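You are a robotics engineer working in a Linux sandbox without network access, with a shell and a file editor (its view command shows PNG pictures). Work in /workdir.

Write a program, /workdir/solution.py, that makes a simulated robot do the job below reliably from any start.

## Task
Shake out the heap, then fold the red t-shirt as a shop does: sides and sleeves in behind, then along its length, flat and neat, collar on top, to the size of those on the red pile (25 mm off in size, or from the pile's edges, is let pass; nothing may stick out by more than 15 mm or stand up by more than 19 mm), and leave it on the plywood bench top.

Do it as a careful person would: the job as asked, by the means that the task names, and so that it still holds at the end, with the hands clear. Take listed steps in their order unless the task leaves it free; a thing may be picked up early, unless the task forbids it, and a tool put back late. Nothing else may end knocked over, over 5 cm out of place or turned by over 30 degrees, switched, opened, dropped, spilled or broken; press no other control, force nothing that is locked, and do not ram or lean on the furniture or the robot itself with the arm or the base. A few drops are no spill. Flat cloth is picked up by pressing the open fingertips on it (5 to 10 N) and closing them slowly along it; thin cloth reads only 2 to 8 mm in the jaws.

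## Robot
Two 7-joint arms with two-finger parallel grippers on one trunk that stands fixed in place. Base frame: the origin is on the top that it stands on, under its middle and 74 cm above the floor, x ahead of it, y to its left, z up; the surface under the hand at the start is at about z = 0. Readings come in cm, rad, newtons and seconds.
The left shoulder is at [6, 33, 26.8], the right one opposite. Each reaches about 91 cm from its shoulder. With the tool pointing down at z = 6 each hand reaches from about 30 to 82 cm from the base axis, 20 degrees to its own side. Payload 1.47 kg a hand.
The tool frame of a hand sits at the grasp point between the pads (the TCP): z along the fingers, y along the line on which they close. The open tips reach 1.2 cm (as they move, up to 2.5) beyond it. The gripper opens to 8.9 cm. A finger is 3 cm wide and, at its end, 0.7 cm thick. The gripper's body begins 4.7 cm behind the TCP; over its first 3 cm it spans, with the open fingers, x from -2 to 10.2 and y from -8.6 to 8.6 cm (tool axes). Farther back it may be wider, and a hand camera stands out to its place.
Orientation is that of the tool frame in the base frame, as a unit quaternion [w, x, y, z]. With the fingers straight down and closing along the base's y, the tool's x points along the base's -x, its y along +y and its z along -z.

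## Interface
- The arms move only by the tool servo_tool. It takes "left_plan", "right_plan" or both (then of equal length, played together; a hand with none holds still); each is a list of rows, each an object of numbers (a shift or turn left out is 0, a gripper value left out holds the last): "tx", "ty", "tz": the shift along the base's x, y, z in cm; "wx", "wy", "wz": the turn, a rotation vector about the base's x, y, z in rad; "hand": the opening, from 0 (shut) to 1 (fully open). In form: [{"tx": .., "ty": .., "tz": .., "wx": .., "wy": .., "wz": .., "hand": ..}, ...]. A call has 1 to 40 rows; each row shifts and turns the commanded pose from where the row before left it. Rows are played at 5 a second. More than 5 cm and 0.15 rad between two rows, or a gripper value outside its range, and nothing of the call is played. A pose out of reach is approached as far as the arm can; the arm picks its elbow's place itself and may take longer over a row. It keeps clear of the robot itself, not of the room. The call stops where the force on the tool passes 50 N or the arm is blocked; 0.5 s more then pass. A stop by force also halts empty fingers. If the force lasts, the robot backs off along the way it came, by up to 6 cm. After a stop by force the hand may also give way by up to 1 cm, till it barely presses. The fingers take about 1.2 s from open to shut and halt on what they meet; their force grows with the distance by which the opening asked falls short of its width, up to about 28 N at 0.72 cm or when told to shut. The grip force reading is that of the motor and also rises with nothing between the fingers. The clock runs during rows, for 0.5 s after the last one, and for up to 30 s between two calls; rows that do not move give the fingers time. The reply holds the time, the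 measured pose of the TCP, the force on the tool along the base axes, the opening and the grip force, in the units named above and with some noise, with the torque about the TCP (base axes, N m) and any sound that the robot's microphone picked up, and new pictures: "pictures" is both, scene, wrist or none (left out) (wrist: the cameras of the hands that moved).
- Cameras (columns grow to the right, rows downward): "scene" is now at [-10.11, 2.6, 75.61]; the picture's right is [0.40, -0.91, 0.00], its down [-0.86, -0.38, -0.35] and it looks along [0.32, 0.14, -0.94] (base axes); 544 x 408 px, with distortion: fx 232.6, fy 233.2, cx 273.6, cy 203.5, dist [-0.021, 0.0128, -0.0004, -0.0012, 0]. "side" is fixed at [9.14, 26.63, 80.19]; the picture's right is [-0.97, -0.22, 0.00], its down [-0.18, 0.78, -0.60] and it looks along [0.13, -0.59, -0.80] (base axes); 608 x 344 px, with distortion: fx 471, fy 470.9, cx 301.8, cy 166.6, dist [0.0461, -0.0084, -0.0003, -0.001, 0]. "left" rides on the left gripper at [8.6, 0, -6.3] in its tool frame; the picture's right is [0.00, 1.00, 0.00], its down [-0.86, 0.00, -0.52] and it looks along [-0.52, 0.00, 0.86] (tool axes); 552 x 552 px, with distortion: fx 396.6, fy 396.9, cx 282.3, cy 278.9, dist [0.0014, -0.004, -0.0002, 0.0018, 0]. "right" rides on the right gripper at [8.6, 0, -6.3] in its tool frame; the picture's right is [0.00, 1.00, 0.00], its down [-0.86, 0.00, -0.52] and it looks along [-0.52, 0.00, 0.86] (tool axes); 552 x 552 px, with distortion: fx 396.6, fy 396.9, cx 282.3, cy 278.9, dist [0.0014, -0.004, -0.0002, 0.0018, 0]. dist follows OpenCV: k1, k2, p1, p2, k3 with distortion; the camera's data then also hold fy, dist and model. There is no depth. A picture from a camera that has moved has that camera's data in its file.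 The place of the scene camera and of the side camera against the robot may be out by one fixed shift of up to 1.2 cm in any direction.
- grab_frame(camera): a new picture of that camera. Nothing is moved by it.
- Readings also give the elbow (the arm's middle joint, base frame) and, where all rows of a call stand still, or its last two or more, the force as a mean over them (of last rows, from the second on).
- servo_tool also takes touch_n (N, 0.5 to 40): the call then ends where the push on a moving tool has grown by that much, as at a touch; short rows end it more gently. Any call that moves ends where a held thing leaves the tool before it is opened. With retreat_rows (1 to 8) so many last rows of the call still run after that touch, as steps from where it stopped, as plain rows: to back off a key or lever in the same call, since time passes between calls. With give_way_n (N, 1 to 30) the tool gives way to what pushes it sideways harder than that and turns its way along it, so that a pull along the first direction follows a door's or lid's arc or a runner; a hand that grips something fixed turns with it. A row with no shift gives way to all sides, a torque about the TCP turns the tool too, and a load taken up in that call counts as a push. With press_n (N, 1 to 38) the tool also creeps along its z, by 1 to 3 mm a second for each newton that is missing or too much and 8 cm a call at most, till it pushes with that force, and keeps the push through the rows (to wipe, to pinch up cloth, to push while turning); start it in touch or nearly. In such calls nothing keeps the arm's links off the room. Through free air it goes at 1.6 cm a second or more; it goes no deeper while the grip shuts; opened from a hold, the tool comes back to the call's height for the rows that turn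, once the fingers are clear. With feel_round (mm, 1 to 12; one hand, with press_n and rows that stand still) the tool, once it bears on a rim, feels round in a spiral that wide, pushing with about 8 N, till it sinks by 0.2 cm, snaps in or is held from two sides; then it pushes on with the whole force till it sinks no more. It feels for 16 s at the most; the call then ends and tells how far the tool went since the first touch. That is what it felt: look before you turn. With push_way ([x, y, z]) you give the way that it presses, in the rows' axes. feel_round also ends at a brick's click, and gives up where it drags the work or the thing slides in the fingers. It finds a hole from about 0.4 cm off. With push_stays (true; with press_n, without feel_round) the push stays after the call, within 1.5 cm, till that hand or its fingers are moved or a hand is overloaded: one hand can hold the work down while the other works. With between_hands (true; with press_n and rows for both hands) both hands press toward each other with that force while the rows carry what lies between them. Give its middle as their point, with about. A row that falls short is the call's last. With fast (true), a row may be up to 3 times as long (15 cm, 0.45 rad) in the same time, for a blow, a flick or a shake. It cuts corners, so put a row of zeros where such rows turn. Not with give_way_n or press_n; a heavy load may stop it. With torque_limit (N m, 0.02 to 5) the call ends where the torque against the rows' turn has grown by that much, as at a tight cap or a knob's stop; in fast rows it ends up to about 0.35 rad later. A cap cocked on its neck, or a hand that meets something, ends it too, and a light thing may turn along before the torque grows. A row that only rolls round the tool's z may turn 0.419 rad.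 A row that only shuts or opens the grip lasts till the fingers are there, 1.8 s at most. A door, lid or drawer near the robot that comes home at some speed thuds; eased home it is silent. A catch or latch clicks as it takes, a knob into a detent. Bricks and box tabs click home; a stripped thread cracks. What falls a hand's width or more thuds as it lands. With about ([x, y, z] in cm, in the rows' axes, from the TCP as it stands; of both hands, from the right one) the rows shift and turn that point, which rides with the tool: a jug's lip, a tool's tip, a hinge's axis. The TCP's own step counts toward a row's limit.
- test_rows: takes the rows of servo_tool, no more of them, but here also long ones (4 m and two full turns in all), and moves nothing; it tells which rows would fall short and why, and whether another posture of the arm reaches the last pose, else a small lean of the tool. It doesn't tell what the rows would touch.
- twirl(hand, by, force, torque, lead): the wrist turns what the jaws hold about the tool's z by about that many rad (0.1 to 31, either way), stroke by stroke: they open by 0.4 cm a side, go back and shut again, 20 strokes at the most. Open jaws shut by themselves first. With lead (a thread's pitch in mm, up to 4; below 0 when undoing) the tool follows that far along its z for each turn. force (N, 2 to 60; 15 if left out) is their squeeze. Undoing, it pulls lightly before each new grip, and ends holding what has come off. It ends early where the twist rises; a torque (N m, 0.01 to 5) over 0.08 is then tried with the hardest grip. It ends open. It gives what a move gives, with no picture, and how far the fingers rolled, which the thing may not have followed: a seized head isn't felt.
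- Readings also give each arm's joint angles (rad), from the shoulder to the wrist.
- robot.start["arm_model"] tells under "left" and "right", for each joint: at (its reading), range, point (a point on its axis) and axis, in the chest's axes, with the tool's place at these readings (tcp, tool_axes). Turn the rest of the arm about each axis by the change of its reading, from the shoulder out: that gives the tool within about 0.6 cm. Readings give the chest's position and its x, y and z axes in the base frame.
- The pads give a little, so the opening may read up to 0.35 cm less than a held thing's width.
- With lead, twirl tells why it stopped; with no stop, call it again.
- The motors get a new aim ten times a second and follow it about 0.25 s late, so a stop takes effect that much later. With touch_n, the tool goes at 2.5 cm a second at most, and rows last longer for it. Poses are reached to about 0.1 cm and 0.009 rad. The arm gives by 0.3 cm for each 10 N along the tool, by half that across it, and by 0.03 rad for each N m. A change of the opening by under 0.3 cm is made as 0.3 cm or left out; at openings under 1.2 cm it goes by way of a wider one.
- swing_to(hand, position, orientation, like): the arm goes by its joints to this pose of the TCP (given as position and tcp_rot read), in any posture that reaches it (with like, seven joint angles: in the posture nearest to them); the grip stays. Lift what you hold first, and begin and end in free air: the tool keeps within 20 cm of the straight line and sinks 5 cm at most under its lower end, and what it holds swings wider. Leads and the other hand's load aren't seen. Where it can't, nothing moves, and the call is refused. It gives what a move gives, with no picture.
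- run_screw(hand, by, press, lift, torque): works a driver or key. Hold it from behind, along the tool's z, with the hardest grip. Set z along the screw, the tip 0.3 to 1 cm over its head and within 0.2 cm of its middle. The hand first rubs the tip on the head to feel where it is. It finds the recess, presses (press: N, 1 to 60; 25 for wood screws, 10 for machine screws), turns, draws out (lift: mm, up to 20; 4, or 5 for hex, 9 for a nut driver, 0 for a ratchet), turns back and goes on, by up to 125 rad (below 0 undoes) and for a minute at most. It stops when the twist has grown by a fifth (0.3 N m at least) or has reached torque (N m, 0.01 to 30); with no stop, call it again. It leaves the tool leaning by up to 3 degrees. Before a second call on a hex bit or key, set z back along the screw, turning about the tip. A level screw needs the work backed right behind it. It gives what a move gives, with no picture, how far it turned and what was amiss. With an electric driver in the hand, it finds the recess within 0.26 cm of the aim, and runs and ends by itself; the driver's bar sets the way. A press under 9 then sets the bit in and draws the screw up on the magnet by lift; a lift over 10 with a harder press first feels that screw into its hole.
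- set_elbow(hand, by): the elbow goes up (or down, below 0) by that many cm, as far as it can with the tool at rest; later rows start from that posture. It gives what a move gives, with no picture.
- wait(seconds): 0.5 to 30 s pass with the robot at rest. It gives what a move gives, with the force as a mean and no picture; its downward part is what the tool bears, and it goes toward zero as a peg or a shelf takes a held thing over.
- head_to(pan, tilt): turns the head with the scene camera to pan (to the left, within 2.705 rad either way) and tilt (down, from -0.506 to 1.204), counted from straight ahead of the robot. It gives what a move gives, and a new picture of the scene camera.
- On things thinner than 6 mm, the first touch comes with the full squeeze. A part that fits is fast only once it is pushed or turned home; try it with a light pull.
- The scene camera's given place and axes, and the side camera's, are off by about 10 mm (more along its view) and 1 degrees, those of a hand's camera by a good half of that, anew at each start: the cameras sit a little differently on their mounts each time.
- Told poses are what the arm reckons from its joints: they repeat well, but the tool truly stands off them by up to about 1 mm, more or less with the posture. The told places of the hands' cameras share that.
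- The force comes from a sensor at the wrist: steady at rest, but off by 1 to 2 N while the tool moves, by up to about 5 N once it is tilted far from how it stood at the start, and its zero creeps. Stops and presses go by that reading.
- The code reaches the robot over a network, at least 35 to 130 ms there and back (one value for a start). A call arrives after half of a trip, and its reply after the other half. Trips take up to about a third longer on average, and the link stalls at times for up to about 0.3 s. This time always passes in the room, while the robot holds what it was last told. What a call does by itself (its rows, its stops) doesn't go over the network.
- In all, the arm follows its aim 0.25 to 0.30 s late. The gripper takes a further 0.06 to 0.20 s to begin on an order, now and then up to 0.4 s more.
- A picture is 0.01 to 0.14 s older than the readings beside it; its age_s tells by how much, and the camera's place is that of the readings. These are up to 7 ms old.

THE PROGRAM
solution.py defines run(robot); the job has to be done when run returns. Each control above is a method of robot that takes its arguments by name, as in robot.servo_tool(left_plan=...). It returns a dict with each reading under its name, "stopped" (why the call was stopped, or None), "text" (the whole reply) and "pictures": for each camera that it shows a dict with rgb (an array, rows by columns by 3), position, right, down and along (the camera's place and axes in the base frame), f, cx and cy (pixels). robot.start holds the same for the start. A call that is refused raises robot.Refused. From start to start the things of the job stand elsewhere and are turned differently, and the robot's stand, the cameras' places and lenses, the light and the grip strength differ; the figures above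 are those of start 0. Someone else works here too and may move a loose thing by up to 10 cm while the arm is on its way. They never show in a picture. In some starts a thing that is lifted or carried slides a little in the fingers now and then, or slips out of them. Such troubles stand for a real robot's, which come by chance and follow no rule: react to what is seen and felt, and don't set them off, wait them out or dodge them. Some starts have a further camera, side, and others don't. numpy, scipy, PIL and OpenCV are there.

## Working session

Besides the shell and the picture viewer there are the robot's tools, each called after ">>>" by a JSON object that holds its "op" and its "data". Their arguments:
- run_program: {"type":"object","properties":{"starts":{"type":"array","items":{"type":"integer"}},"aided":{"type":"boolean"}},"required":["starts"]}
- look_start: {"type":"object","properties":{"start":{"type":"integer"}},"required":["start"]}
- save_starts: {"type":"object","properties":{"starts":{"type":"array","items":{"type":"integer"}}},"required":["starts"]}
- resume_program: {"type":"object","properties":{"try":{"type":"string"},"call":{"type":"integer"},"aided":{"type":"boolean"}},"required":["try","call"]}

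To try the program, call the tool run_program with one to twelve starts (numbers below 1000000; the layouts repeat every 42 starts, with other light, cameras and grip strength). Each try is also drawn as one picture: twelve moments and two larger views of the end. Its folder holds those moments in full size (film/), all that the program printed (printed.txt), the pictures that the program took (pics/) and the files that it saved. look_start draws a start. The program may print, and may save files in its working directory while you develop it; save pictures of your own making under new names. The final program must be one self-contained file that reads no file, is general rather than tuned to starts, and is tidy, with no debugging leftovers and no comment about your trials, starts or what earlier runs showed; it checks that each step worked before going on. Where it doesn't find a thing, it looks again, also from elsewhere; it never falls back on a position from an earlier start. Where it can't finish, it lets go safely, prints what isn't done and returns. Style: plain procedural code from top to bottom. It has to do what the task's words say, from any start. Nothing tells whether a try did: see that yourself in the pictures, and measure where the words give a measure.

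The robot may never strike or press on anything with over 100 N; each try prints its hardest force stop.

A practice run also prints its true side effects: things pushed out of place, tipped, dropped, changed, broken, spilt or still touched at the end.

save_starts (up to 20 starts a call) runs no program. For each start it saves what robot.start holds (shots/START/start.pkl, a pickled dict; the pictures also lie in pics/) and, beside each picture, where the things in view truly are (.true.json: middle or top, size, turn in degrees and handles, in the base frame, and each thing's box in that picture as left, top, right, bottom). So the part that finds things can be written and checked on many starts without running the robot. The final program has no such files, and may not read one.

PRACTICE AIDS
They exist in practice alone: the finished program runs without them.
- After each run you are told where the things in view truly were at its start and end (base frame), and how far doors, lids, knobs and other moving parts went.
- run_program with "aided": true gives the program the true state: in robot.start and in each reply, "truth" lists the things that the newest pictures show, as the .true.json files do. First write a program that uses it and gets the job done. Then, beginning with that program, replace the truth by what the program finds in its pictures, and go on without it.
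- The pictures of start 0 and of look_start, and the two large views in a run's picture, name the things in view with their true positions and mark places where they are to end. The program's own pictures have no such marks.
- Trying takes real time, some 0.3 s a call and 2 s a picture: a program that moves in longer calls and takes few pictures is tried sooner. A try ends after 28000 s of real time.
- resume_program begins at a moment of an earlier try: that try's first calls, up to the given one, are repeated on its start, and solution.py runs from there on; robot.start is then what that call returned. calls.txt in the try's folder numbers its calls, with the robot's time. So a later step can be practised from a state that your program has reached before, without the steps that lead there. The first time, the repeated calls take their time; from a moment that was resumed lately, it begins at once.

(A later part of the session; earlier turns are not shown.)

```bash
cd /workdir; cat dev/p/4_shirt.py dev/p/5_cloth.py
```

```text
# ---------------------------------------------------------------- reading the lying shirt
# Places on the bench are complex numbers here, x + iy; so are places on the shirt: up from the hem + i * across.

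CUT = np.array([0, 24.2j, 40 + 24.3j, 38.2 + 28.8j, 50 + 37j, 62 + 21.4j, 67.2 + 10j, 68.7 + 8.2j, 67.1 + 5.5j, 66.4])   # half the outline
FRONT_NECK = np.array([[58.7 - 1j, 58.9 + 2j, 60.25 + 4.7j, 63.2 + 7.6j], [60.9 - 1j, 61.1 + 1.7j, 62.1 + 3.8j, 64.2 + 5.7j]])
SLEEVE_SEAM = np.array([[60.5 + 21j, 56 + 20.5j, 50 + 20.8j, 44.5 + 22.3j]])


def flat(p):
    return np.asarray(p)[..., 0] + 1j * np.asarray(p)[..., 1]


def solid(z, height=0.0):
    return np.stack(np.broadcast_arrays(np.real(z), np.imag(z), height), -1).astype(float)


def traced(corners):
    """Points 1 cm apart round a clockwise outline, and the outward direction at each."""
    corners = np.r_[corners, corners[0]]
    along = np.r_[0, np.cumsum(abs(np.diff(corners)))]
    points = np.interp(np.arange(0.5, along[-1]), along, corners)
    ahead = np.roll(points, -1) - np.roll(points, 1)
    return points, 1j * ahead / (abs(ahead) + 1e-9)


OUTLINE, OUTWARD = traced(np.r_[CUT, CUT[-2:0:-1].conj()])
TELLING = np.where(OUTLINE.real > 60, 1.0, np.where(abs(OUTLINE.imag) > 24.2, 0.7, 0.4))   # how much a part tells of the shirt's place


def shirt_in(pictures):
    """The places on the bench that the shirt covers, and its rim as far as that is in view; None if it is not seen."""
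    points = grid(np.arange(5.0, ROOM["far"] + 8, 0.25), np.arange(*ROOM["ends"], 0.25), 0.4)
    low, high = ROOM["boxes"]["pile"]
    reds = np.where(((points > low - 1.0) & (points < high + 1.0)).all(-1), np.nan, merged(pictures, red, points))
    parts = blobs(cleaned(reds > 0.45, 3), 1000)
    if not parts:
        return None
    mask, places = parts[0].astype(np.uint8), flat(points)
    columns, rows = max(cv2.findContours(mask, cv2.RETR_EXTERNAL, cv2.CHAIN_APPROX_NONE)[0], key=len)[::-1, 0].T
    rim, outward = traced(cv2.blur(np.c_[places[rows, columns].real, places[rows, columns].imag], (1, 3)) @ [1, 1j])
    cells = (rim - places[0, 0]) / 0.25
    cells = np.round(cells.real).astype(int), np.round(cells.imag).astype(int)
    seen = cv2.dilate(np.isnan(reds).astype(np.uint8), np.ones((7, 7), np.uint8))[cells] == 0
    disc = cv2.getStructuringElement(cv2.MORPH_ELLIPSE, (41, 41)).astype(np.float32)
    fill = cv2.filter2D(mask.astype(np.float32), -1, disc / disc.sum(), borderType=cv2.BORDER_CONSTANT)[cells]
    if seen.sum() < 20:
        return None
    return {"places": places[parts[0]], "rim": rim[seen], "outward": outward[seen], "fill": fill[seen], "seen": seen.mean(), "pictures": pictures}


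def settle(shirt, weights, origin, turn):
    """Shift and turn the weighted parts of the outline onto the rim. Gives the new origin and turn, and how well each point fits."""
    points, outward = OUTLINE[weights > 0], OUTWARD[weights > 0]
    fits = np.zeros(len(OUTLINE))
    for reach in (3.0, 3.0, 2.0, 2.0, 1.5, 1.5):
        placed = origin + turn * points
        gaps = abs(placed[:, None] - shirt["rim"]) + 6 * over(abs(turn * outward[:, None] - shirt["outward"]) - 0.45)
        nearest = gaps.argmin(1)
        fits[weights > 0] = 1 / (1 + (gaps.min(1) / reach) ** 4)
        normal, pivot, trust = shirt["outward"][nearest].conj(), placed.mean(), (weights * fits)[weights > 0]
        effects = np.c_[normal.real, -normal.imag, (0.05j * (placed - pivot) * normal).real]
        step = np.linalg.solve(effects.T * trust @ effects + 0.3 * np.eye(3), effects.T * trust @ ((shirt["rim"][nearest] - placed) * normal).real)
        origin, turn = pivot + step[0] + 1j * step[1] + (origin - pivot) * np.exp(0.05j * step[2]), turn * np.exp(0.05j * step[2])
    return origin, turn, fits


def placings(shirt):
    """The likeliest ways in which the whole outline may lie along parts of the rim, as origin and turn."""
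    pivot = 50.0
    needed = shirt["outward"][:, None] / OUTWARD
    rim, point = np.indices(needed.shape).reshape(2, -1)
    steps = np.round(np.degrees(np.angle(needed.ravel())) / 4).astype(int)
    corner, votes = shirt["rim"].mean() - 60 - 60j, np.zeros(90 * 120 * 120)
    for slant in range(-4, 5):
        step = (steps + slant) % 90
        place = shirt["rim"][rim] - np.exp(1j * np.radians(4 * np.arange(90)))[step] * (OUTLINE[point] - pivot) - corner
        cell = (step * 120 + np.clip(place.real, 0, 119).astype(int)) * 120 + np.clip(place.imag, 0, 119).astype(int)
        votes += np.bincount(cell, TELLING[point], len(votes))
    votes = np.array([cv2.GaussianBlur(layer, (0, 0), 1.0)[3:-3, 3:-3] for layer in votes.reshape(90, 120, 120).astype(np.float32)])
    found = []
    for _ in range(6):
        step, row, column = np.unravel_index(votes.argmax(), votes.shape)
        turn = np.exp(1j * np.radians(4 * step))
        found.append((corner + row + 3.5 + 1j * (column + 3.5) - pivot * turn, turn))
        votes[np.arange(step - 4, step + 5) % 90, max(row - 9, 0):row + 10, max(column - 9, 0):column + 10] = 0
    return found


def seam_depth(shirt, origin, turn, side, seams):
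    """How much darker the cloth is along seams of one side than close beside them, in percent."""
    lines = np.array([np.interp(np.linspace(0, 3, 25), range(4), seam.real + 1j * side * seam.imag) for seam in seams])
    beside = 0.5j * np.exp(1j * np.angle(np.gradient(lines, axis=1))).ravel()
    shifts = flat(grid(np.arange(-0.9, 1.0, 0.15), np.arange(-0.9, 1.0, 0.15), 0)).reshape(-1, 1)
    depths = [0.0]
    for picture in shirt["pictures"]:
        left, on, right = (sample(picture, log_colours(picture)[..., 0], solid(origin + turn * (lines.ravel() + shifts + k * beside), 0.4)) for k in (-1, 0, 1))
        dips = np.nan_to_num(100 * (np.minimum(left, right) - on), nan=-1.0)
        depths.append(np.median(dips, axis=1).max())
    return max(depths)


def read_cut(shirt):
    """How the shirt lies, if one of its shoulders lies open: that side, and origin and turn of the shoulder and of the hem corner."""
    finds = []
    for start in placings(shirt):
        origin, turn, whole = settle(shirt, TELLING, *start)
        for side in (1, -1):
            across = side * OUTLINE.imag
            *upper, fits = settle(shirt, TELLING * (across > -7) * (OUTLINE.real > 30), origin, turn)
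            if fits[(across > 0) & (OUTLINE.real > 60)].mean() > 0.75:
                seam = seam_depth(shirt, *upper, side, SLEEVE_SEAM)
                finds.append((whole @ TELLING + 3 * min(seam, 6.0) - 2 * (1j * side * turn).real, side, upper, seam))
    log('  cuts', [(round(f[0]), round(float(f[3]), 1)) for f in sorted(finds, key=lambda f: -f[0])[:4]])  # DEV
    if not finds or max(find[0] for find in finds) < 68:
        return None
    _, side, upper, _ = max(finds, key=lambda find: find[0])
    corner = (side * OUTLINE.imag > 9) & (OUTLINE.real < 20)
    *lower, fits = settle(shirt, 1.0 * corner, *settle(shirt, 1.0 * corner, *upper)[:2])
    hem_open = fits[corner].mean() > 0.85 and abs(np.angle(lower[1] / upper[1])) < 0.25
    log('  cut', side, np.round(upper[0], 1), np.degrees(np.angle(upper[1])).round(1), 'hem', fits[corner].mean().round(2), np.round((lower[0] + lower[1] * 24j * side - upper[0]) / upper[1], 1), np.degrees(np.angle(lower[1] / upper[1])).round(1), 'neck', round(float(seam_depth(shirt, *upper, side, FRONT_NECK)), 1), 'true front', true_front_up())  # DEV
    return {"side": side, "upper": upper, "lower": lower if hem_open else None, "front_up": seam_depth(shirt, *upper, side, FRONT_NECK) > 1.2}


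def on_shirt(cut, part, up, across):
    """The place on the bench of a point on the open side of the shirt."""
    origin, turn = cut[part]
    return origin + turn * (up + 1j * cut["side"] * across)


def corner_of(shirt, way):
    """The corner of the lying shirt that is farthest along way, the sharper the better, and the direction from it inward."""
    tip = shirt["rim"][((shirt["rim"] / way).real * abs(way) - 14 * shirt["fill"]).argmax()]
    inward = shirt["places"][abs(shirt["places"] - tip) < 6.0].mean() - tip
    return tip, inward / abs(inward)


def far_edge(shirt, cut):
    """The folded edge across from the open side: its place by the hem, its direction toward the collar, and how crooked it is."""
    origin, turn = cut["upper"]
    rim, outward = (shirt["rim"] - origin) / turn, shirt["outward"] / turn
    edge = rim[(cut["side"] * rim.imag < -7) & (cut["side"] * outward.imag < -0.5) & (rim.real > 3) & (rim.real < 62)]
    if len(edge) < 35:
        return None
    slope, offset = np.polyfit(edge.real, edge.imag, 1)
    crooked = abs(edge.imag - offset - slope * edge.real).max()
    log('  far edge', len(edge), round(offset, 1), round(offset + 65 * slope, 1), 'crooked', round(crooked, 1))  # DEV
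    return {"origin": origin + 1j * offset * turn, "along": turn * np.exp(1j * slope), "crooked": crooked, "off_middle": abs(offset + 65 * slope)}


# ---------------------------------------------------------------- handling cloth

TIPS = np.array([0.0, 0.0, 2.4])   # where the fingers end, in the tool frame
AHEAD, LEFT = np.eye(3)[:2]


def tips(hand):
    p, R = pose(hand)
    return p + R @ TIPS


def holding(fingers=-UP, weight=0.3, jaws=None):
    """A rating of AXES for a hand that holds cloth: fingers and jaw line about as given, the camera not beneath the fingers."""
    return weight * angle(FINGERS, fingers) + 40 * over(-CAMERA_SIDE[:, 2]) + (0 if jaws is None else 0.8 * off_line(JAW_LINE, solid(jaws)))


def lead(keys, step):
    """Legs of one row each that lead the fingertips through keys. A key holds a point by hand, and may hold a rating of AXES."""
    hands = [hand for hand in HANDS if hand in keys[0]]
    ways, dislikes = {hand: [tips(hand)] for hand in hands}, {hand: [] for hand in hands}
    for key in keys:
        count = int(max(np.linalg.norm(key[hand] - ways[hand][-1]) for hand in hands) / key.get("step", step)) + 1
        for hand in hands:
            ways[hand] += list(np.linspace(ways[hand][-1], key[hand], count + 1)[1:])
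            dislikes[hand] += [key.get("rating", holding())] * count
    return [dict(leg, step=14.0) for leg in choose_poses({hand: ways[hand][1:] for hand in hands}, dislikes, TIPS, 120.0)]


def release(away=None):
    """Legs that open both hands and draw them off the cloth. away gives, by hand, the direction to the cloth's edge."""
    aside = {hand: solid(away[hand] if away else 0j) for hand in HANDS if tips(hand)[2] < 15}
    return [dict({hand: shifted(hand, 1.7 * aside[hand]) for hand in aside}, open=dict.fromkeys(HANDS, 3.5), rows=3, step=4.0),
            dict({hand: shifted(hand, 2.0 * aside[hand] + 6 * UP - 3 * pose(hand)[1][:, 2]) for hand in aside}, step=4.0)]


def look_down(robot, near, first=()):
    """Two pictures from above of the bench round near. The legs first are played beforehand."""
    eyes, dislikes = {}, {}
    for hand in HANDS:
        y = SIDE[hand] * np.clip(SIDE[hand] * near.imag + 16.0, 5.0, 52.0)
        eyes[hand] = [np.array([np.clip(near.real - 3.5, 34.0, 42.0), y, 67.0])]
        gaze = np.array([near.real - 2.0, 0.8 * y + 0.2 * near.imag, 0.0]) - eyes[hand][0]
        dislikes[hand] = [3 * angle(GAZE, gaze) + 1.2 * angle(CAMERA_SIDE * [1, 1, 0], AHEAD)]
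    return list(move(robot, *first, *choose_poses(eyes, dislikes, LENS), pictures="wrist").values())


def look_at(robot, hand, near, first):
    """One hand's picture from above of the bench round near. The legs first are played beforehand."""
    eye = solid(near + 8.0 + 9j * SIDE[hand], 54.0)
    dislike = 2 * angle(GAZE, solid(near + 4.0) - eye) + 0.3 * off_line(JAW_LINE, LEFT)
    other = next((leg[OTHER[hand]] for leg in first[::-1] if OTHER[hand] in leg), pose(OTHER[hand]))
    station = options_at(hand, eye, dislike, LENS, 300)
    pick = easiest_way(hand, [station], [posture(OTHER[hand], *other)[0]], 3.0)[0]
    return [move(robot, *first, {hand: (station["p"][pick], station["R"][pick])}, pictures="wrist")[hand]]


def find_shirt(robot, near, away=None):
    """Let go of the shirt and look at it, round near at first and then from elsewhere, until most of its rim is seen."""
    pictures, shirt = look_down(robot, near, release(away)), None
    for place in (28 + 1j * ROOM["middle"], 45 + 1j * (ROOM["middle"] + 30), 45 + 1j * (ROOM["middle"] - 30), None):
        shirt = shirt_in(pictures)
        if place is None or shirt and shirt["seen"] > 0.8:
            break
        pictures += look_down(robot, shirt["places"].mean() if shirt and len(pictures) == 2 else place)
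    if not shirt:
        raise Mishap("the shirt was not seen")
    return shirt


def pinch(robot, grips, opening=4.5, give=False):
    """Pick up cloth from the bench. grips gives, by hand, the place and the direction in which the jaws close.

    With give, each hand first slides that way by half the opening, so that the cloth beyond is not drawn out of place.
    """
    upright = 0.6 * angle(FINGERS, -UP) + 2000 * abs(JAW_LINE[:, 2]) + 200 * over(-0.3 - CAMERA_SIDE[:, 2])
    ways = {hand: [solid(place, 0.7)] for hand, (place, _) in grips.items()}
    dislikes = {hand: [upright + 1.5 * off_line(JAW_LINE, solid(jaws))] for hand, (_, jaws) in grips.items()}
    poses = {hand: (p + 1.5 * np.clip(4 * R[2, 0], -1, 1) * R[:, 0], R) for hand, (p, R) in choose_poses(ways, dislikes, TIPS)[0].items()}
    move(robot, dict({hand: (p + 9 * UP, R) for hand, (p, R) in poses.items()}, open=dict.fromkeys(grips, opening)),
         dict({hand: (p + 2 * UP, R) for hand, (p, R) in poses.items()}, step=4.0), dict(poses, step=2.0))
    if any(np.linalg.norm(pose(hand)[0] - p) > 1.5 for hand, (p, _) in poses.items()):
        raise Mishap("a hand did not get down to the shirt")
    slide = {hand: shifted(hand, solid(jaws * opening / 2)) for hand, (_, jaws) in grips.items()}
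    move(robot, {"rows": 2}, *[dict(slide, rows=2, step=4.0)] * give, {"open": dict.fromkeys(grips, 0.0)}, {}, press_n=7.0, push_way=[0, 0, -1], pictures=DEV.get('pics', 'none'))
    loose = [hand for hand in grips if holds(hand) and NOW[hand + "_grasp_force"] < 9]
    if loose:
        move(robot, {"open": dict.fromkeys(loose, 1.3)}, {"open": dict.fromkeys(loose, 0.0)})
    if not all(map(holds, grips)):
        raise Mishap("the fingers did not catch the shirt")


def across_corner(tip, inward):
    return tip + 2.8 * inward, 1j * inward


# ---------------------------------------------------------------- shaking out

def pick_up(robot, shirt):
    """Take a part of the heap that sticks out far and that a hand gets at easily. Gives that hand."""
    choices = []
    for turn in np.radians(np.arange(0, 360, 20)):
        tip, inward = corner_of(shirt, np.exp(1j * turn))
        bulk = (abs(shirt["places"] - tip) < 7.0).sum() / 16 + sum(over(40 - 6 * abs(tip - missed)) for missed in ROOM["missed"])
        for hand in HANDS:
            point = solid(tip + 3.0 * inward, 3.0)
            cost = strain(hand, *easy_pose(hand, point))[0] + 0.2 * over(25 - point[0])
            choices.append((bulk + 10 * cost + 0.2 * np.linalg.norm(point - shoulder_of(hand)), hand, tip, inward))
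    _, hand, tip, inward = min(choices, key=lambda choice: choice[0])
    ROOM["missed"].append(tip)
    pinch(robot, {hand: across_corner(tip, inward)}, 6.0)
    return hand


def take_lowest(robot, holder):
    """Let the shirt hang from one hand, trail its lowest end onto the bench and take that with the other hand.

    Gives about how much cloth there is between the hands.
    """
    hand, side = OTHER[holder], SIDE[holder]
    end = ROOM["far"] + 2.0 if ROOM["open_ahead"] else min(56.0, ROOM["far"] - 9.0)
    end += 1j * np.clip(25.0 * side, *ROOM["free"] + [6, -5])
    start = 27.0 + 1j * np.clip(end.imag - 42.0 * side, -20.0, 20.0)
    travel, height = end - start, 84.0 - abs(end - start)
    way = [solid(0.5 * (flat(tips(holder)) + start), max(45.0, tips(holder)[2])), solid(start, 84.0), solid(start, 82.0),
           solid(start + 0.7 * travel, 82.0 - 0.62 * abs(travel)), solid(end, height - 3)]
    aside = solid(45.0 + 1j * (start.imag - 34.0 * side), 40.0)
    first = [{"open": {hand: 3.5}, "rows": 3 if holds(hand) else 1}] + lead([{holder: point, hand: aside} for point in way], 8.0)
    for tries_left in (2, 1, 0):
        shirt = shirt_in(look_at(robot, hand, start + 10 * travel / abs(travel), first))
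        if not shirt:
            raise Mishap("the shirt's end was not seen")
        tip, inward = corner_of(shirt, -travel)
        log('  corner', np.round(tip, 1))  # DEV
        try:
            pinch(robot, {hand: across_corner(tip, inward)})
            log_grip(hand)  # DEV
            return abs(end - tip) + height - 3
        except Mishap:
            if not tries_left:
                raise
            first = [{"open": {hand: 3.5}, "rows": 3}, {hand: shifted(hand, 9 * UP), "step": 4.5}]


def level(span, place, height, **more):
    """A key with both hands level, span apart."""
    return dict({hand: solid(place + 0.5j * SIDE[hand] * span, height) for hand in HANDS}, **more)


def shake(robot, span, place, height):
    """Raise the shirt in both hands, span apart at first, draw it taut and shake it. Gives the length of the held edge."""
    move(robot, *lead([level(span, place, height), level(span + 16, place, height, step=99.0)], 8.0)[:-1])
    apart = {hand: shifted(hand, min(14.0, 41.0 - span / 2) * SIDE[hand] * LEFT) for hand in HANDS}
    move(robot, dict(apart, step=0.5), touch_n=3.0, pictures='scene')
    length = np.linalg.norm(tips("left") - tips("right"))
    log('  length', round(length, 1))  # DEV
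    jerks = [dict({hand: shifted(hand, -by * SIDE[hand] * LEFT + dz * UP) for hand in HANDS}, step=14.0) for by, dz in ((4, -10), (1, 0))]
    move(robot, *jerks * 2, {})
    if not all(map(holds, HANDS)):
        raise Mishap("the shirt slipped while it was shaken")
    return length


def lay(robot, span, y, depth, end, jaws=None, first=()):
    """Lay the shirt, which hangs by depth from both hands, away from the robot, so that the hands come down at x = end."""
    near = max(NEAREST, end - depth)
    laid = end - near + (2.5 if jaws == 1j else 0.0)
    forward = holding(0.7 * AHEAD - UP, 0.6, jaws)
    keys = [level(span, x + 1j * y, z, rating=holding(jaws=jaws)) for x, z in (*first, (near + 4, depth + 2), (near, laid))]
    for t, h in ((0.33, 0.755), (0.6, 0.53), (0.845, 0.27), (0.96, 0.08), (1.0, 0.0)):
        keys.append(level(span, near + t * (end - near) + 1j * y, 1.7 + h * (laid - 1.7), rating=forward if t > 0.5 else holding(jaws=jaws)))
    move(robot, *lead(keys, 7.0), pictures=DEV.get('pics', 'none'))


def shake_out(robot, shirt, cut):
    """Get the shirt into the hands by its two farthest ends, shake it and lay it down. Gives where it lies."""
    if cut:
        holder = ROOM["collar_hand"]
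        sleeve = on_shirt(cut, "upper", 50.0, 37.0)
        pinch(robot, {holder: across_corner(*corner_of(shirt, sleeve - on_shirt(cut, "upper", 46.0, 20.0)))})
    elif rectangle(solid(shirt["places"]))["length"] > 55 and len(ROOM["missed"]) < 2:
        holder = ROOM["hem_hand"]
        ROOM["missed"].append(corner_of(shirt, -1.0)[0])
        pinch(robot, {holder: across_corner(*corner_of(shirt, -1.0))})
    else:
        holder = OTHER[pick_up(robot, shirt)]
        take_lowest(robot, OTHER[holder])
    log_grip(holder)  # DEV
    ROOM["missed"].clear()
    span = np.clip(take_lowest(robot, holder) - 16.0, 40.0, 60.0)
    y = np.clip(0.0, *ROOM["free"] + [38, -38])
    span = shake(robot, span, 42.0 + 1j * y, 58.0)
    lay(robot, span - 1.5, y, 37.0, min(60.0, ROOM["side_fold"] - 3.0), first=[(28.0, 52.0)])
    return 43.0 + 1j * y


# ---------------------------------------------------------------- folding

def turn_over(robot, shirt, cut):
    """Lift the shirt by the line of its open side's fold and lay it on its other face, with that side folded in on top.

    Gives the directions in which the hands are to let go.
    """
    hem, collar, way, line = ROOM["hem_hand"], ROOM["collar_hand"], ROOM["way"], ROOM["size"][1] / 2
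    end, y = ROOM["side_fold"] - 2.0, ROOM["middle"] - way
    along, inward = cut["upper"][1], -1j * cut["side"] * cut["upper"][1]
    lengthwise = DEV['var']['jaws'] == 'y'
    if lengthwise:
        grips = {collar: (on_shirt(cut, "upper", 61.9, line + 1.5), -along)}
    else:
        grips = {collar: (on_shirt(cut, "upper", 63.0, line + 2.25), inward)}
    if not cut["lower"]:
        tip, toward = corner_of(shirt, -along - 0.5 * inward)
        pinch(robot, {collar: (on_shirt(cut, "upper", 63.0, line), inward), hem: across_corner(tip, toward)})
        log_grip(hem)  # DEV
        span = shake(robot, min(abs(flat(tips(hem) - tips(collar))), 60.0) - 2.0, 36.0 + 1j * y, 62.0)
        lay(robot, span - 1.5, y, 50.0, end, first=[(27.0, 59.0)])
        return None
    if lengthwise:
        grips[hem] = on_shirt(cut, "lower", 2.5, line + 1.5), cut["lower"][1]
    else:
        grips[hem] = on_shirt(cut, "lower", 1.9, line + 2.25), inward
    pinch(robot, grips, give=True)
    span = abs(flat(tips(hem) - tips(collar))) + DEV['var']['stretch']
    lay(robot, span, y, 51.0, end, 1j if lengthwise else 1.0, first=[(29.0, 25.0), (27.0, 59.0)])
    return {hand: 1j * SIDE[hand] if lengthwise else 1.0 for hand in HANDS}


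def fold_near_side(robot, shirt, cut, edge):
    """Turn the open side and its sleeve over onto the back. Gives the directions in which the hands are to let go."""
    hem, collar, opening = ROOM["hem_hand"], ROOM["collar_hand"], DEV['var']['opening']
    along, inward = edge["along"], -1j * cut["side"] * edge["along"]
    places = (shirt["places"] - edge["origin"]) / along
    ups, outs = places.real, cut["side"] * places.imag
    tip = (outs + 0.45 * ups - 100 * (ups < 30)).argmax()
    lane = abs(ups - ups[tip] + 2.2) < 0.8
    grips = {hem: (on_shirt(cut, "lower", 1.9, 23.9 - opening / 2), inward),
             collar: (shirt["places"][lane][outs[lane].argmax()] + (opening / 2 + 0.4) * inward, inward)}
    pinch(robot, grips, opening, give=True)
    drawn = -over(edge["origin"].real + 2.0 - ROOM["far"])
    starts = {hand: flat(tips(hand)) + drawn for hand in HANDS}
    flaps = {hand: ((edge["origin"] - flat(tips(hand))) / inward).real - ROOM["size"][1] - 0.5 for hand in HANDS}
    log('  flaps', flaps, 'sleeve', round(ups[tip], 1), round(outs[tip], 1))  # DEV
    keys = []
    for t, h in ((0, 0), (0.25, 0.5), (0.7, 0.75), (1.2, 0.7), (1.65, 0.45), (1.9, 0.2), (2, 0)):
        spread = 0.25j * t * DEV['var']['stretch']
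        keys.append({hand: solid(starts[hand] + t * flaps[hand] * inward + spread * SIDE[hand], 1.5 + DEV['var']['arc'] * h * flaps[hand]) for hand in HANDS})
    move(robot, *lead([dict(key, rating=holding(-UP, 0.6, inward)) for key in keys], 4.9), pictures=DEV.get('pics', 'none'))
    return dict.fromkeys(HANDS, inward)


def fold_length(robot, shirt):
    """Take the strip by its shoulders, draw it into place and turn its upper part over onto the lower.

    Gives the middle of the folded shirt and the directions in which the hands are to let go.
    """
    strip, way, opening = rectangle(solid(shirt["places"])), ROOM["way"], 5.0
    along, middle = flat(strip["axis"]) * np.sign(strip["axis"][1] * way), flat(strip["middle"])
    places = (shirt["places"] - middle) / along
    grips = {}
    for hand, side in ((ROOM["collar_hand"], way), (ROOM["hem_hand"], -way)):
        lane = side * (strip["width"] / 2 - DEV['var']['inset'])
        top = places.real[abs(places.imag - lane) < 0.7].max()
        grips[hand] = middle + along * (top - opening / 2 - 0.3 + 1j * lane), -along
    pinch(robot, grips, opening, give=True)
    held = np.mean([flat(tips(hand)) for hand in HANDS])
    arm = ROOM["size"][0] + 0.3 - (strip["length"] / 2 - ((held - middle) / along).real)
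    drag = max(1.5, way * (ROOM["last_fold"] - held.imag) + arm)
    reach = min(arm, (way * ROOM["free"]).max() - way * held.imag - drag + arm - 2.0)
    rise = np.sqrt(arm ** 2 - reach ** 2)
    peak = max(DEV['var']['peak'], rise)
    log('  strip', round(strip['length'], 1), round(strip['width'], 1), 'arm', round(arm, 1), 'drag', round(drag, 1), 'rise', round(rise, 1))  # DEV
    steps = [(min(arm - drag + 2, reach), 1 + 0.5 * rise), (reach, 1 + rise), (reach, 1 + rise), (0.8 * reach, max(rise, min(peak, 11.0))), (0.3 * reach, max(peak, 8.0)),
             (-0.3 * arm, peak), (-0.7 * arm, 0.7 * peak), (-0.93 * arm, 0.3 * peak), (-arm, 0.0)]
    keys = [{hand: solid(flat(tips(hand)) + (drag - arm + t) * along, 2.0 + h) for hand in HANDS} for t, h in steps]
    move(robot, *lead([dict(key, rating=holding(-UP, 0.4, along)) for key in keys], 5.5), pictures=DEV.get('pics', 'none'))
    return held + (drag - arm - ROOM["size"][0] / 2) * along, dict.fromkeys(HANDS, -along)
```

```bash
cd /workdir; cat dev/x_full.py dev/devhead.py dev/patch_full.py dev/patch_survey.py; cat dev/mock.py
```

```text
def run(robot):
    robot = Logged(robot)
    NOW.update(robot.start)
    rng = np.random.default_rng(int(robot.start['pictures']['scene']['rgb'].sum()))
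    DEV['var'] = dict(jaws=str(rng.choice(['x', 'y'])), stretch=float(rng.choice([0.5, 1.5])), opening=float(rng.choice([3.6, 4.5])), arc=float(rng.choice([0.6, 1.0])),
                      inset=float(rng.choice([2.3, 3.5])), peak=float(rng.choice([4, 9, 16])))
    DEV['split'] = dict(fold_near_side=2, fold_length=3)
    log(DEV['var'])
    ROOM.update(arms=robot.start["arm_model"], rounds=0, missed=[], low=np.array([-20., -60, -0.5]), high=np.array([66., 51, 200]), boxes={'pole': (np.array([-12., -4, 0]), np.array([6., 4, 80]))})
    for hand in sorted(HANDS, key=lambda hand: SIDE[hand] * pose(hand)[0][1]):
        swing(robot, hand, *rest_pose(hand))
    survey(robot)
    plan_work()
    basket, pile = ROOM['basket'], ROOM['pile']
    home, parked = move_basket(robot, basket['middle'], at_height(pile['middle'], pile['top'] + 1.0))
    set_box('basket', basket['corners'] + (parked - basket['middle'])[:2], parked[2] + basket['top'])
    NOW.update(robot.head_to(pan=np.radians(0.4 * ROOM['middle']), tilt=0.8))
    del ROOM['boxes']['heap']
    DEV['pics'] = 'both'
    t0, r0 = NOW['clock'], _time.time()
    near, away, lays = ROOM['heap'], None, 0
    spread = ROOM['side_fold'] - 22.0 + 1j * ROOM['middle']
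    for _ in range(40):
        try:
            shirt, by_line, away = find_shirt(robot, near, away), away is not None, None
            if _time.time() - r0 > DEV.get('cap', 3900): break
            cut = read_cut(shirt)
            if not cut or cut['upper'][1].imag * ROOM['way'] < 0.2:
                near = shake_out(robot, shirt, cut)
                continue
            near, edge = spread, far_edge(shirt, cut)
            if not (by_line and cut['lower'] and edge and not cut['front_up'] and (edge['crooked'] < 1.6 and abs(edge['off_middle'] - 14.2) < 3 or lays > 3)):
                away = turn_over(robot, shirt, cut); lays += 1
                DEV['var']['jaws'] = str(rng.choice(['x', 'y'])); log(DEV['var'])
                continue
            shirt = find_shirt(robot, spread + 4, fold_near_side(robot, shirt, cut, edge))
            near, away = fold_length(robot, shirt)
            shirt = find_shirt(robot, near, away)
            log('  package', {k: np.round(v, 1) for k, v in rectangle(solid(shirt['places'])).items() if k != 'corners'})
            look_closely(robot, solid(near))
            move_basket(robot, parked, home)
            break
        except Mishap as mishap:
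            log('MISHAP', mishap)
            away = None
            high = [hand for hand in HANDS if holds(hand) and tips(hand)[2] > 25]
            if high:
                try: move(robot, *lead([{hand: solid(45 + 1j * (ROOM['middle'] + 16 * SIDE[hand]), 14 if hand in high else 40) for hand in HANDS}], 8.0))
                except Mishap as mishap: log('MISHAP', mishap)
                near = 40 + 1j * ROOM['middle']
import time as _time, sys as _sys, pickle as _pickle
np.set_printoptions(suppress=True, precision=1, linewidth=200)
DEV = {'n': 0, 'last': {}, 'truth': {}}
def log(*a):
    with open('log.txt', 'a') as f:
        print(*a, file=f)
def truth(name='red t-shirt'):
    for k, v in DEV['truth'].items():
        if k.startswith(name): return v
def _note(r, tag, args=None):
    t = _time.time()
    log(f"#{DEV['n']} [{t-DEV.setdefault('t0',t):5.0f} cpu {_time.process_time():.1f}] {r.get('clock')} {tag} {r.get('stopped') or ''} {'WARN ' + str(DEV['warn']) if DEV.get('warn') else ''} {'SOUND '+str([l for l in r['text'].splitlines() if 'sound' in l or 'heard' in l]) if ('sound' in r['text'] or 'heard' in r['text']) else ''}")
    with open('calls.pkl', 'ab') as f:
        _pickle.dump(dict({k: v for k, v in r.items() if k != 'pictures'}, n=DEV['n'], tag=tag, args=args, pictures={c: {k: v for k, v in p.items() if k != 'rgb'} for c, p in (r.get('pictures') or {}).items()},
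                          ROOM=dict(ROOM) if r.get('pictures') else None), f)
    DEV['n'] += 1; DEV['warn'] = {}
    for h in HANDS:
        if h + '_position' not in r: continue
        v = np.r_[r[h + '_joint angles'], r[h + '_grip_width']]
        if h not in DEV['last'] or np.abs(v - DEV['last'][h]).max() > 0.01:
            log(f"    {h[0]} {r[h+'_position']} F {r.get(h+'_mean force', r[h+'_wrist_force'])} w {r[h+'_grip_width']}/{r[h+'_grasp_force']} q {[round(v,1) for v in r[h+'_joint angles']]} el {[round(v) for v in r[h+'_elbow']]} off {np.linalg.norm(posture(h, np.array(r[h+'_position']), Rotation.from_quat(np.roll(r[h+'_tcp_rot'], -1)).as_matrix())[0][2] - r[h+'_elbow']):.0f} tilt {angle(Rotation.from_quat(np.roll(r[h+'_tcp_rot'], -1)).as_matrix()[:,2], -UP):.0f}")
        DEV['last'][h] = v
    if r.get('pictures'):
        for th in r.get('truth', []):
            DEV['truth'][th['name']] = th
            if th['name'] == 'red t-shirt': log('    T', th['own_corners'], 'neck', th['neck'], 'open', th['lies_open'], 'top', th['top_z'], {k: v for k, v in th.items() if k not in ('name', 'own_corners', 'neck', 'lies_open', 'top_z', 'box', 'corners', 'centre')} or '')
            if th['name'].startswith('washing') and th['centre'] != DEV.get('basket'):
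                DEV['basket'] = th['centre']; log('    B', th['centre'], th['yaw'], 'tilt', th['tilt'])
class Logged:
    def __init__(s, robot):
        s._r = robot; s.start = robot.start; s.Refused = robot.Refused
        _note(robot.start, 'start')
    def __getattr__(s, name):
        f = getattr(s._r, name)
        def call(**k):
            fr = _sys._getframe(1); names = []
            while fr and fr.f_code.co_name != 'run' and len(names) < 4:
                names.append(fr.f_code.co_name); fr = fr.f_back
            n = len(k.get('left_plan') or k.get('right_plan') or [])
            try: r = f(**k)
            except s.Refused as e:
                log('REFUSED', name, names, e); raise
            _note(r, f"{name if name != 'servo_tool' else str(n)+'rows'} {'<'.join(x for x in names if x != 'move')}", k)
            return r
        return call
def log_plan(hand, depth, short, balls, clash, way):
    v = {'walls': (depth.max(), 0.5), 'short': (short.max(), 2.5), 'clash': (clash, 2)}
    for name, (low, high) in ROOM['boxes'].items():
        d = over(BALL_RADII - np.linalg.norm(over(low - balls) + over(balls - high), axis=-1))[..., 3:].max(0)
        v[f'{name}/{d.argmax()+3}'] = d.max(), 1.0
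    W = DEV.setdefault('warn', {})
    for k, (x, lim) in v.items():
        if x > lim: W[hand[0] + ' ' + k] = max(round(float(x), 1), W.get(hand[0] + ' ' + k, 0))
    if way[1]: W[hand[0] + ' long'] = 1
def log_grip(hand):
    if not truth(): return
    d = np.linalg.norm(np.array(truth()['own_corners']) - tips(hand), axis=1)
    log('  grip', hand, ['H0', 'H1', 'S1', 'S0'][d.argmin()], round(d.min(), 1))
def true_front_up():
    if not truth(): return None
    c = np.array(truth()['own_corners'])
    return np.cross(c[1] - c[0], np.array(truth()['neck']) - c[:2].mean(0))[2] > 0
exec(open('/workdir/dev/patch_survey.py').read())
def find_basket(robot,near):
    look_closely(robot,near,near[2]); return near,_b['axis']
_S={}
def _poly(P):
    g=grid(np.arange(0,90,.25),np.arange(-100,100,.25),0.0); m=np.zeros(g.shape[:2],np.uint8)
    cv2.fillPoly(m,[np.array([[(y+100)*4,x*4] for x,y in P],np.int32)],1)
    c,r=cv2.findContours(m,0,1)[0][0][:,0].T
    return dict(points=g[m>0],rim=g[r,c],fill=np.zeros(len(r)),pictures=[])
def shirt_in(pictures):
    c=sys._getframe(1); w,m,f=ROOM['way'],ROOM['middle'],ROOM['side_fold']
    if c.f_code.co_name=='take_corner':
        n,d=c.f_locals['near'],-unit(np.array(c.f_locals['way'],float)); n=n-(4 if c.f_back.f_code.co_name=='change_grip' else 8)*d; e=np.cross(UP,d)
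        return _poly([n[:2],(n+20*d+15*e)[:2],(n+20*d-15*e)[:2]])
    if c.f_code.co_name=='pick_up':
        h=np.array(ROBOT.th['red t-shirt']['centre']); return _poly([(h[0]+12*np.cos(a),h[1]+12*np.sin(a)) for a in np.arange(0,6.2,.7)])
    U=lambda u:m+w*(u-31)
    if _S['last']=='lay': return _poly([(f,U(0)),(f,U(60)),(f-23,U(62)),(f-35,U(57)),(f-46,U(50)),(f-41,U(36)),(f-36,U(38)),(f-36,U(0))])
    return _poly([(f,U(0)),(f,U(60)),(f-6,U(62)),(f-22,U(62)),(f-28,U(60)),(f-28,U(0))])
def _wrap(f,tag):
    def g(*a): r=f(*a); _S['last']=tag; return r
    return g
lay_and_fold=_wrap(lay_and_fold,'lay'); fold_near_side=_wrap(fold_near_side,'near')
def true_front_up():
    _S['f']=_S.get('f',0)+1; return os.environ.get('FL','0')=='1' and _S['f']<=2
def log_grip(h): pass
_st=M.servo_tool
def _servo(s,**k):
    if k.get('touch_n')==3.0:
        L={58:75,60:59,70:51}[_S['z']]; n=max(1,int(L-np.linalg.norm(tips('left')-tips('right'))))
        for h in HANDS: k[h+'_plan']=k[h+'_plan'][:n]
    r=_st(s,**k)
    return r
M.servo_tool=_servo
_sh=shake
def shake(robot,span,y,z):
    _S['z']=int(z); l,d=_sh(robot,span,y,z)
    h=ROOM['collar_hand' if os.environ.get('SW','0')=='1' else 'hem_hand']
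    return l,({h:18,OTHER[h]:32} if z==58 else dict(left=45,right=45))
for h in HANDS: ROBOT.r[h+'_grasp_force']=0
_lc=look_closely
def look_closely(*a):
    r=_lc(*a)
    for h in HANDS: ROBOT.r[h+'_grasp_force']=NOW[h+'_grasp_force']=0
    return r
def _rect(t,top):
    c=np.array(t['centre'][:2]); a=np.radians(t['yaw']); u=np.array([np.cos(a),np.sin(a)]); v=np.array([-u[1],u[0]])
    P=np.array([c+i*t['size'][0]/2*u+j*t['size'][1]/2*v for i in(-1,1) for j in(-1,1)])
    return dict(rectangle(P),top=top)
_b=_rect(truth_of:=next(t for k,t in ROBOT.th.items() if k.startswith('washing')),8.5) if any(k.startswith('washing') for k in ROBOT.th) else _rect({'centre':[40,22,0],'yaw':5,'size':[30,23]},8.5)
_p=_rect(next(t for k,t in ROBOT.th.items() if k.startswith('folded')),4.7)
def find_things(pictures):
    b=ROBOT.bench; ROOM.update(far=b[0]+39,ends=np.array([b[1]-69,b[1]+69]),open_ahead=ROBOT.B)
    ROOM["low"][1], ROOM["high"][1] = ROOM['ends']; ROOM["high"][0] = ROOM['far'] + (40 if ROBOT.B else -0.5)
    c=np.array(ROBOT.th['red t-shirt']['centre'])
    return np.array([c+[-12,-12,0],c+[12,12,0]]),np.c_[_p['corners'],[0]*4],np.c_[_b['corners'],[0]*4]
def top_of(pictures,quality,near,heights):
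    if quality is red: return _p
    if len(heights)>1: return _b
    d=_p['middle']-_b['middle']; return dict(_b,middle=_p['middle'],corners=_b['corners']+d[:2],top=13.2)
"""joint-level mock: python3 dev/mock.py START [patch.py]  (catches exceptions, reports near hits)"""
import pickle, os, copy, sys, json, glob
src=open(os.environ.get('SOL','/workdir/solution.py')).read(); os.makedirs('/tmp/mock',exist_ok=True); os.chdir('/tmp/mock')
if os.path.exists('log.txt'): os.remove('log.txt')
exec(src)
PULL=float(os.environ.get('PULL',0.0))
def _rodr(axis, a):
    x, y, z = axis
    K = np.array([[0, -z, y], [z, 0, -x], [-y, x, 0]])
    return np.eye(3) + np.sin(a) * K + (1 - np.cos(a)) * K @ K
def _fk(m, q):
    R, t = np.eye(3), np.array([0, 0, 26.8]); pts, axes = [], []
    for k in range(7):
        p, a = np.array(m['point'][k]), np.array(m['axis'][k]); a = a / np.linalg.norm(a)
        pts.append(R @ p + t); axes.append(R @ a)
        Q = _rodr(a, q[k] - m['at'][k]); t = t + R @ (p - Q @ p); R = R @ Q
    return R @ np.array(m['tcp']) + t, R @ np.array(m['tool_axes']).T, np.array(pts), np.array(axes)
def _ik(m,q,p,R,n=4,pull=0):
    lim=np.array(m['range'])
    for it in range(n):
        pp,RR,pts,axes=_fk(m,q)
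        e=np.r_[p-pp,30*Rotation.from_matrix(R@RR.T).as_rotvec()]
        J=np.r_[np.cross(axes,pp-pts).T,30*axes.T]
        dq=J.T@np.linalg.solve(J@J.T+1*np.eye(6),e)
        if pull and it==0:
            nv=np.linalg.svd(J)[2][-1]; dq=dq-pull*nv*(nv@((q-lim.mean(1))/(lim[:,1]-lim[:,0])**2*37))
        q=np.clip(q+dq*min(1,0.3/(np.abs(dq).max()+1e-9)),lim[:,0]+.02,lim[:,1]-.02)
    pp,RR,pts,axes=_fk(m,q)
    return q,np.linalg.norm(np.r_[p-pp,30*Rotation.from_matrix(R@RR.T).as_rotvec()]),pts
class M:
    class Refused(Exception): pass
    def __init__(s,i):
        s.start=pickle.load(open(f'/workdir/shots/{i}/start.pkl','rb'))
        th={}
        for f in glob.glob(f'/workdir/shots/{i}/pics/*.true.json'):
            for t in json.load(open(f))['things']: th[t['name']]=t
        b=th['plywood bench top']['top']; s.bench=b
        if not any(k.startswith('folded') for k in th):
            th['folded']={'name':'folded','centre':[20,b[1]-40,3.7] if b[0]>25 else [36,b[1]+34,3.7],'yaw':90,'size':[28.6,37.2,2]}
        s.start['truth']=list(th.values()); s.th=th
        s.r=copy.deepcopy(s.start); s.m=s.start['arm_model']; s.B=b[0]<25
    def out(s): return s.r
    def put(s,h,p,R,q=None):
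        x,y,z,w=Rotation.from_matrix(R).as_quat()
        s.r[h+'_position']=np.round(p,2).tolist(); s.r[h+'_tcp_rot']=[w,x,y,z]
        q,e,pts=_ik(s.m[h],np.array(s.r[h+'_joint angles'] if q is None else q),np.array(p),R,4,PULL)
        s.r[h+'_joint angles']=q.tolist(); s.r[h+'_elbow']=pts[3].tolist()
        return e,pts
    def get(s,h):
        w,x,y,z=s.r[h+'_tcp_rot']; return np.array(s.r[h+'_position']),Rotation.from_quat([x,y,z,w]).as_matrix()
    def swing_to(s,hand,position,orientation,like=None):
        w,x,y,z=orientation; s.put(hand,position,Rotation.from_quat([x,y,z,w]).as_matrix(),like); s.r['clock']+=3.5; return s.out()
    def set_elbow(s,hand,by):
        p,R=s.get(hand); m=s.m[hand]; q=np.array(s.r[hand+'_joint angles']); z0=_fk(m,q)[2][3][2]
        for it in range(100):
            pp,RR,pts,axes=_fk(m,q); nv=np.linalg.svd(np.r_[np.cross(axes,pp-pts).T,30*axes.T])[2][-1]
            c=[_ik(m,q+d*nv,p,R) for d in (-.05,.05)]; b=max(c,key=lambda c:c[2][3][2])
            if b[2][3][2]<pts[3][2]+0.02 or pts[3][2]>z0+by: break
            q=b[0]
        s.put(hand,p,R,q); s.r['clock']+=1.5; return s.out()
    def head_to(s,**k): s.r['clock']+=1.3; return s.out()
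    def wait(s,**k): return s.out()
    def grab_frame(s,camera): return s.out()
    def servo_tool(s,left_plan=None,right_plan=None,fast=False,**k):
        plans={h:pl for h,pl in (('left',left_plan),('right',right_plan)) if pl}
        n=len(left_plan or right_plan); assert 1<=n<=40
        assert not (fast and 'press_n' in k)
        bad={}
        def warn(key,v,i):
            if v>0 and v>bad.get(key,(0,0))[0]: bad[key]=(round(float(v),1),i)
        for i in range(n):
            balls={}
            for h in HANDS:
                p,R=s.get(h)
                if h in plans:
                    row=plans[h][i]
                    d=np.array([row.get(a,0) for a in('tx','ty','tz')]);w=np.array([row.get(a,0) for a in('wx','wy','wz')])
                    assert np.linalg.norm(d)<=(15 if fast else 5) and np.linalg.norm(w)<=(.45 if fast else .15),(d,w)
                    s.put(h,p+d/2,Rotation.from_rotvec(w/2).as_matrix()@R)
                    p,R=p+d,Rotation.from_rotvec(w).as_matrix()@R
                    e,pts=s.put(h,p,R); warn(h+' short',e-1,i)
                    if 'hand' in row:
                        assert 0<=row['hand']<=1
                        s.r[h+'_grip_width']=max(row['hand']*8.88,0.4); s.r[h+'_grasp_force']=25 if row['hand']<0.04 else 0
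                else: pts=_fk(s.m[h],np.array(s.r[h+'_joint angles']))[2]
                sh,el,wr=np.array([6,33*SIDE[h],26.8]),pts[3],pts[5]
                B=np.r_[[sh+t*(el-sh) for t in (.3,.65,1)],[el+t*(wr-el) for t in (.35,.7,1)],p+HAND_BALLS@R.T]
                balls[h]=B; rad=BALL_RADII[-len(B):]
                if s.B: warn(h+' backwall',-10.5-el[0],i); warn(h+' sidewall',(B[:,1]+rad+1).max()-(s.bench[1]+69),i)
                else: warn(h+' farwall',(B[:,0]+rad).max()-(s.bench[0]+39),i); warn(h+' sidewall',(s.bench[1]-69)-(B[:,1]-rad-1).min(),i)
                warn(h+' table',(rad-B[:,2]).max(),i); warn(h+' j7',abs(s.r[h+'_joint angles'][6])-2.9,i)
            warn('arms',-(np.linalg.norm(balls['left'][:,None]-balls['right'],axis=-1)-rad[:,None]-rad).min(),i)
        s.r['clock']=round(s.r['clock']+0.2*n+0.6,1)
        if bad: log('  !!',bad,'of',n)
        return s.out()
if __name__=='__main__':
    ROBOT=M(int(sys.argv[1]))
    if len(sys.argv)>2: exec(open(sys.argv[2]).read())
    run(ROBOT)
```

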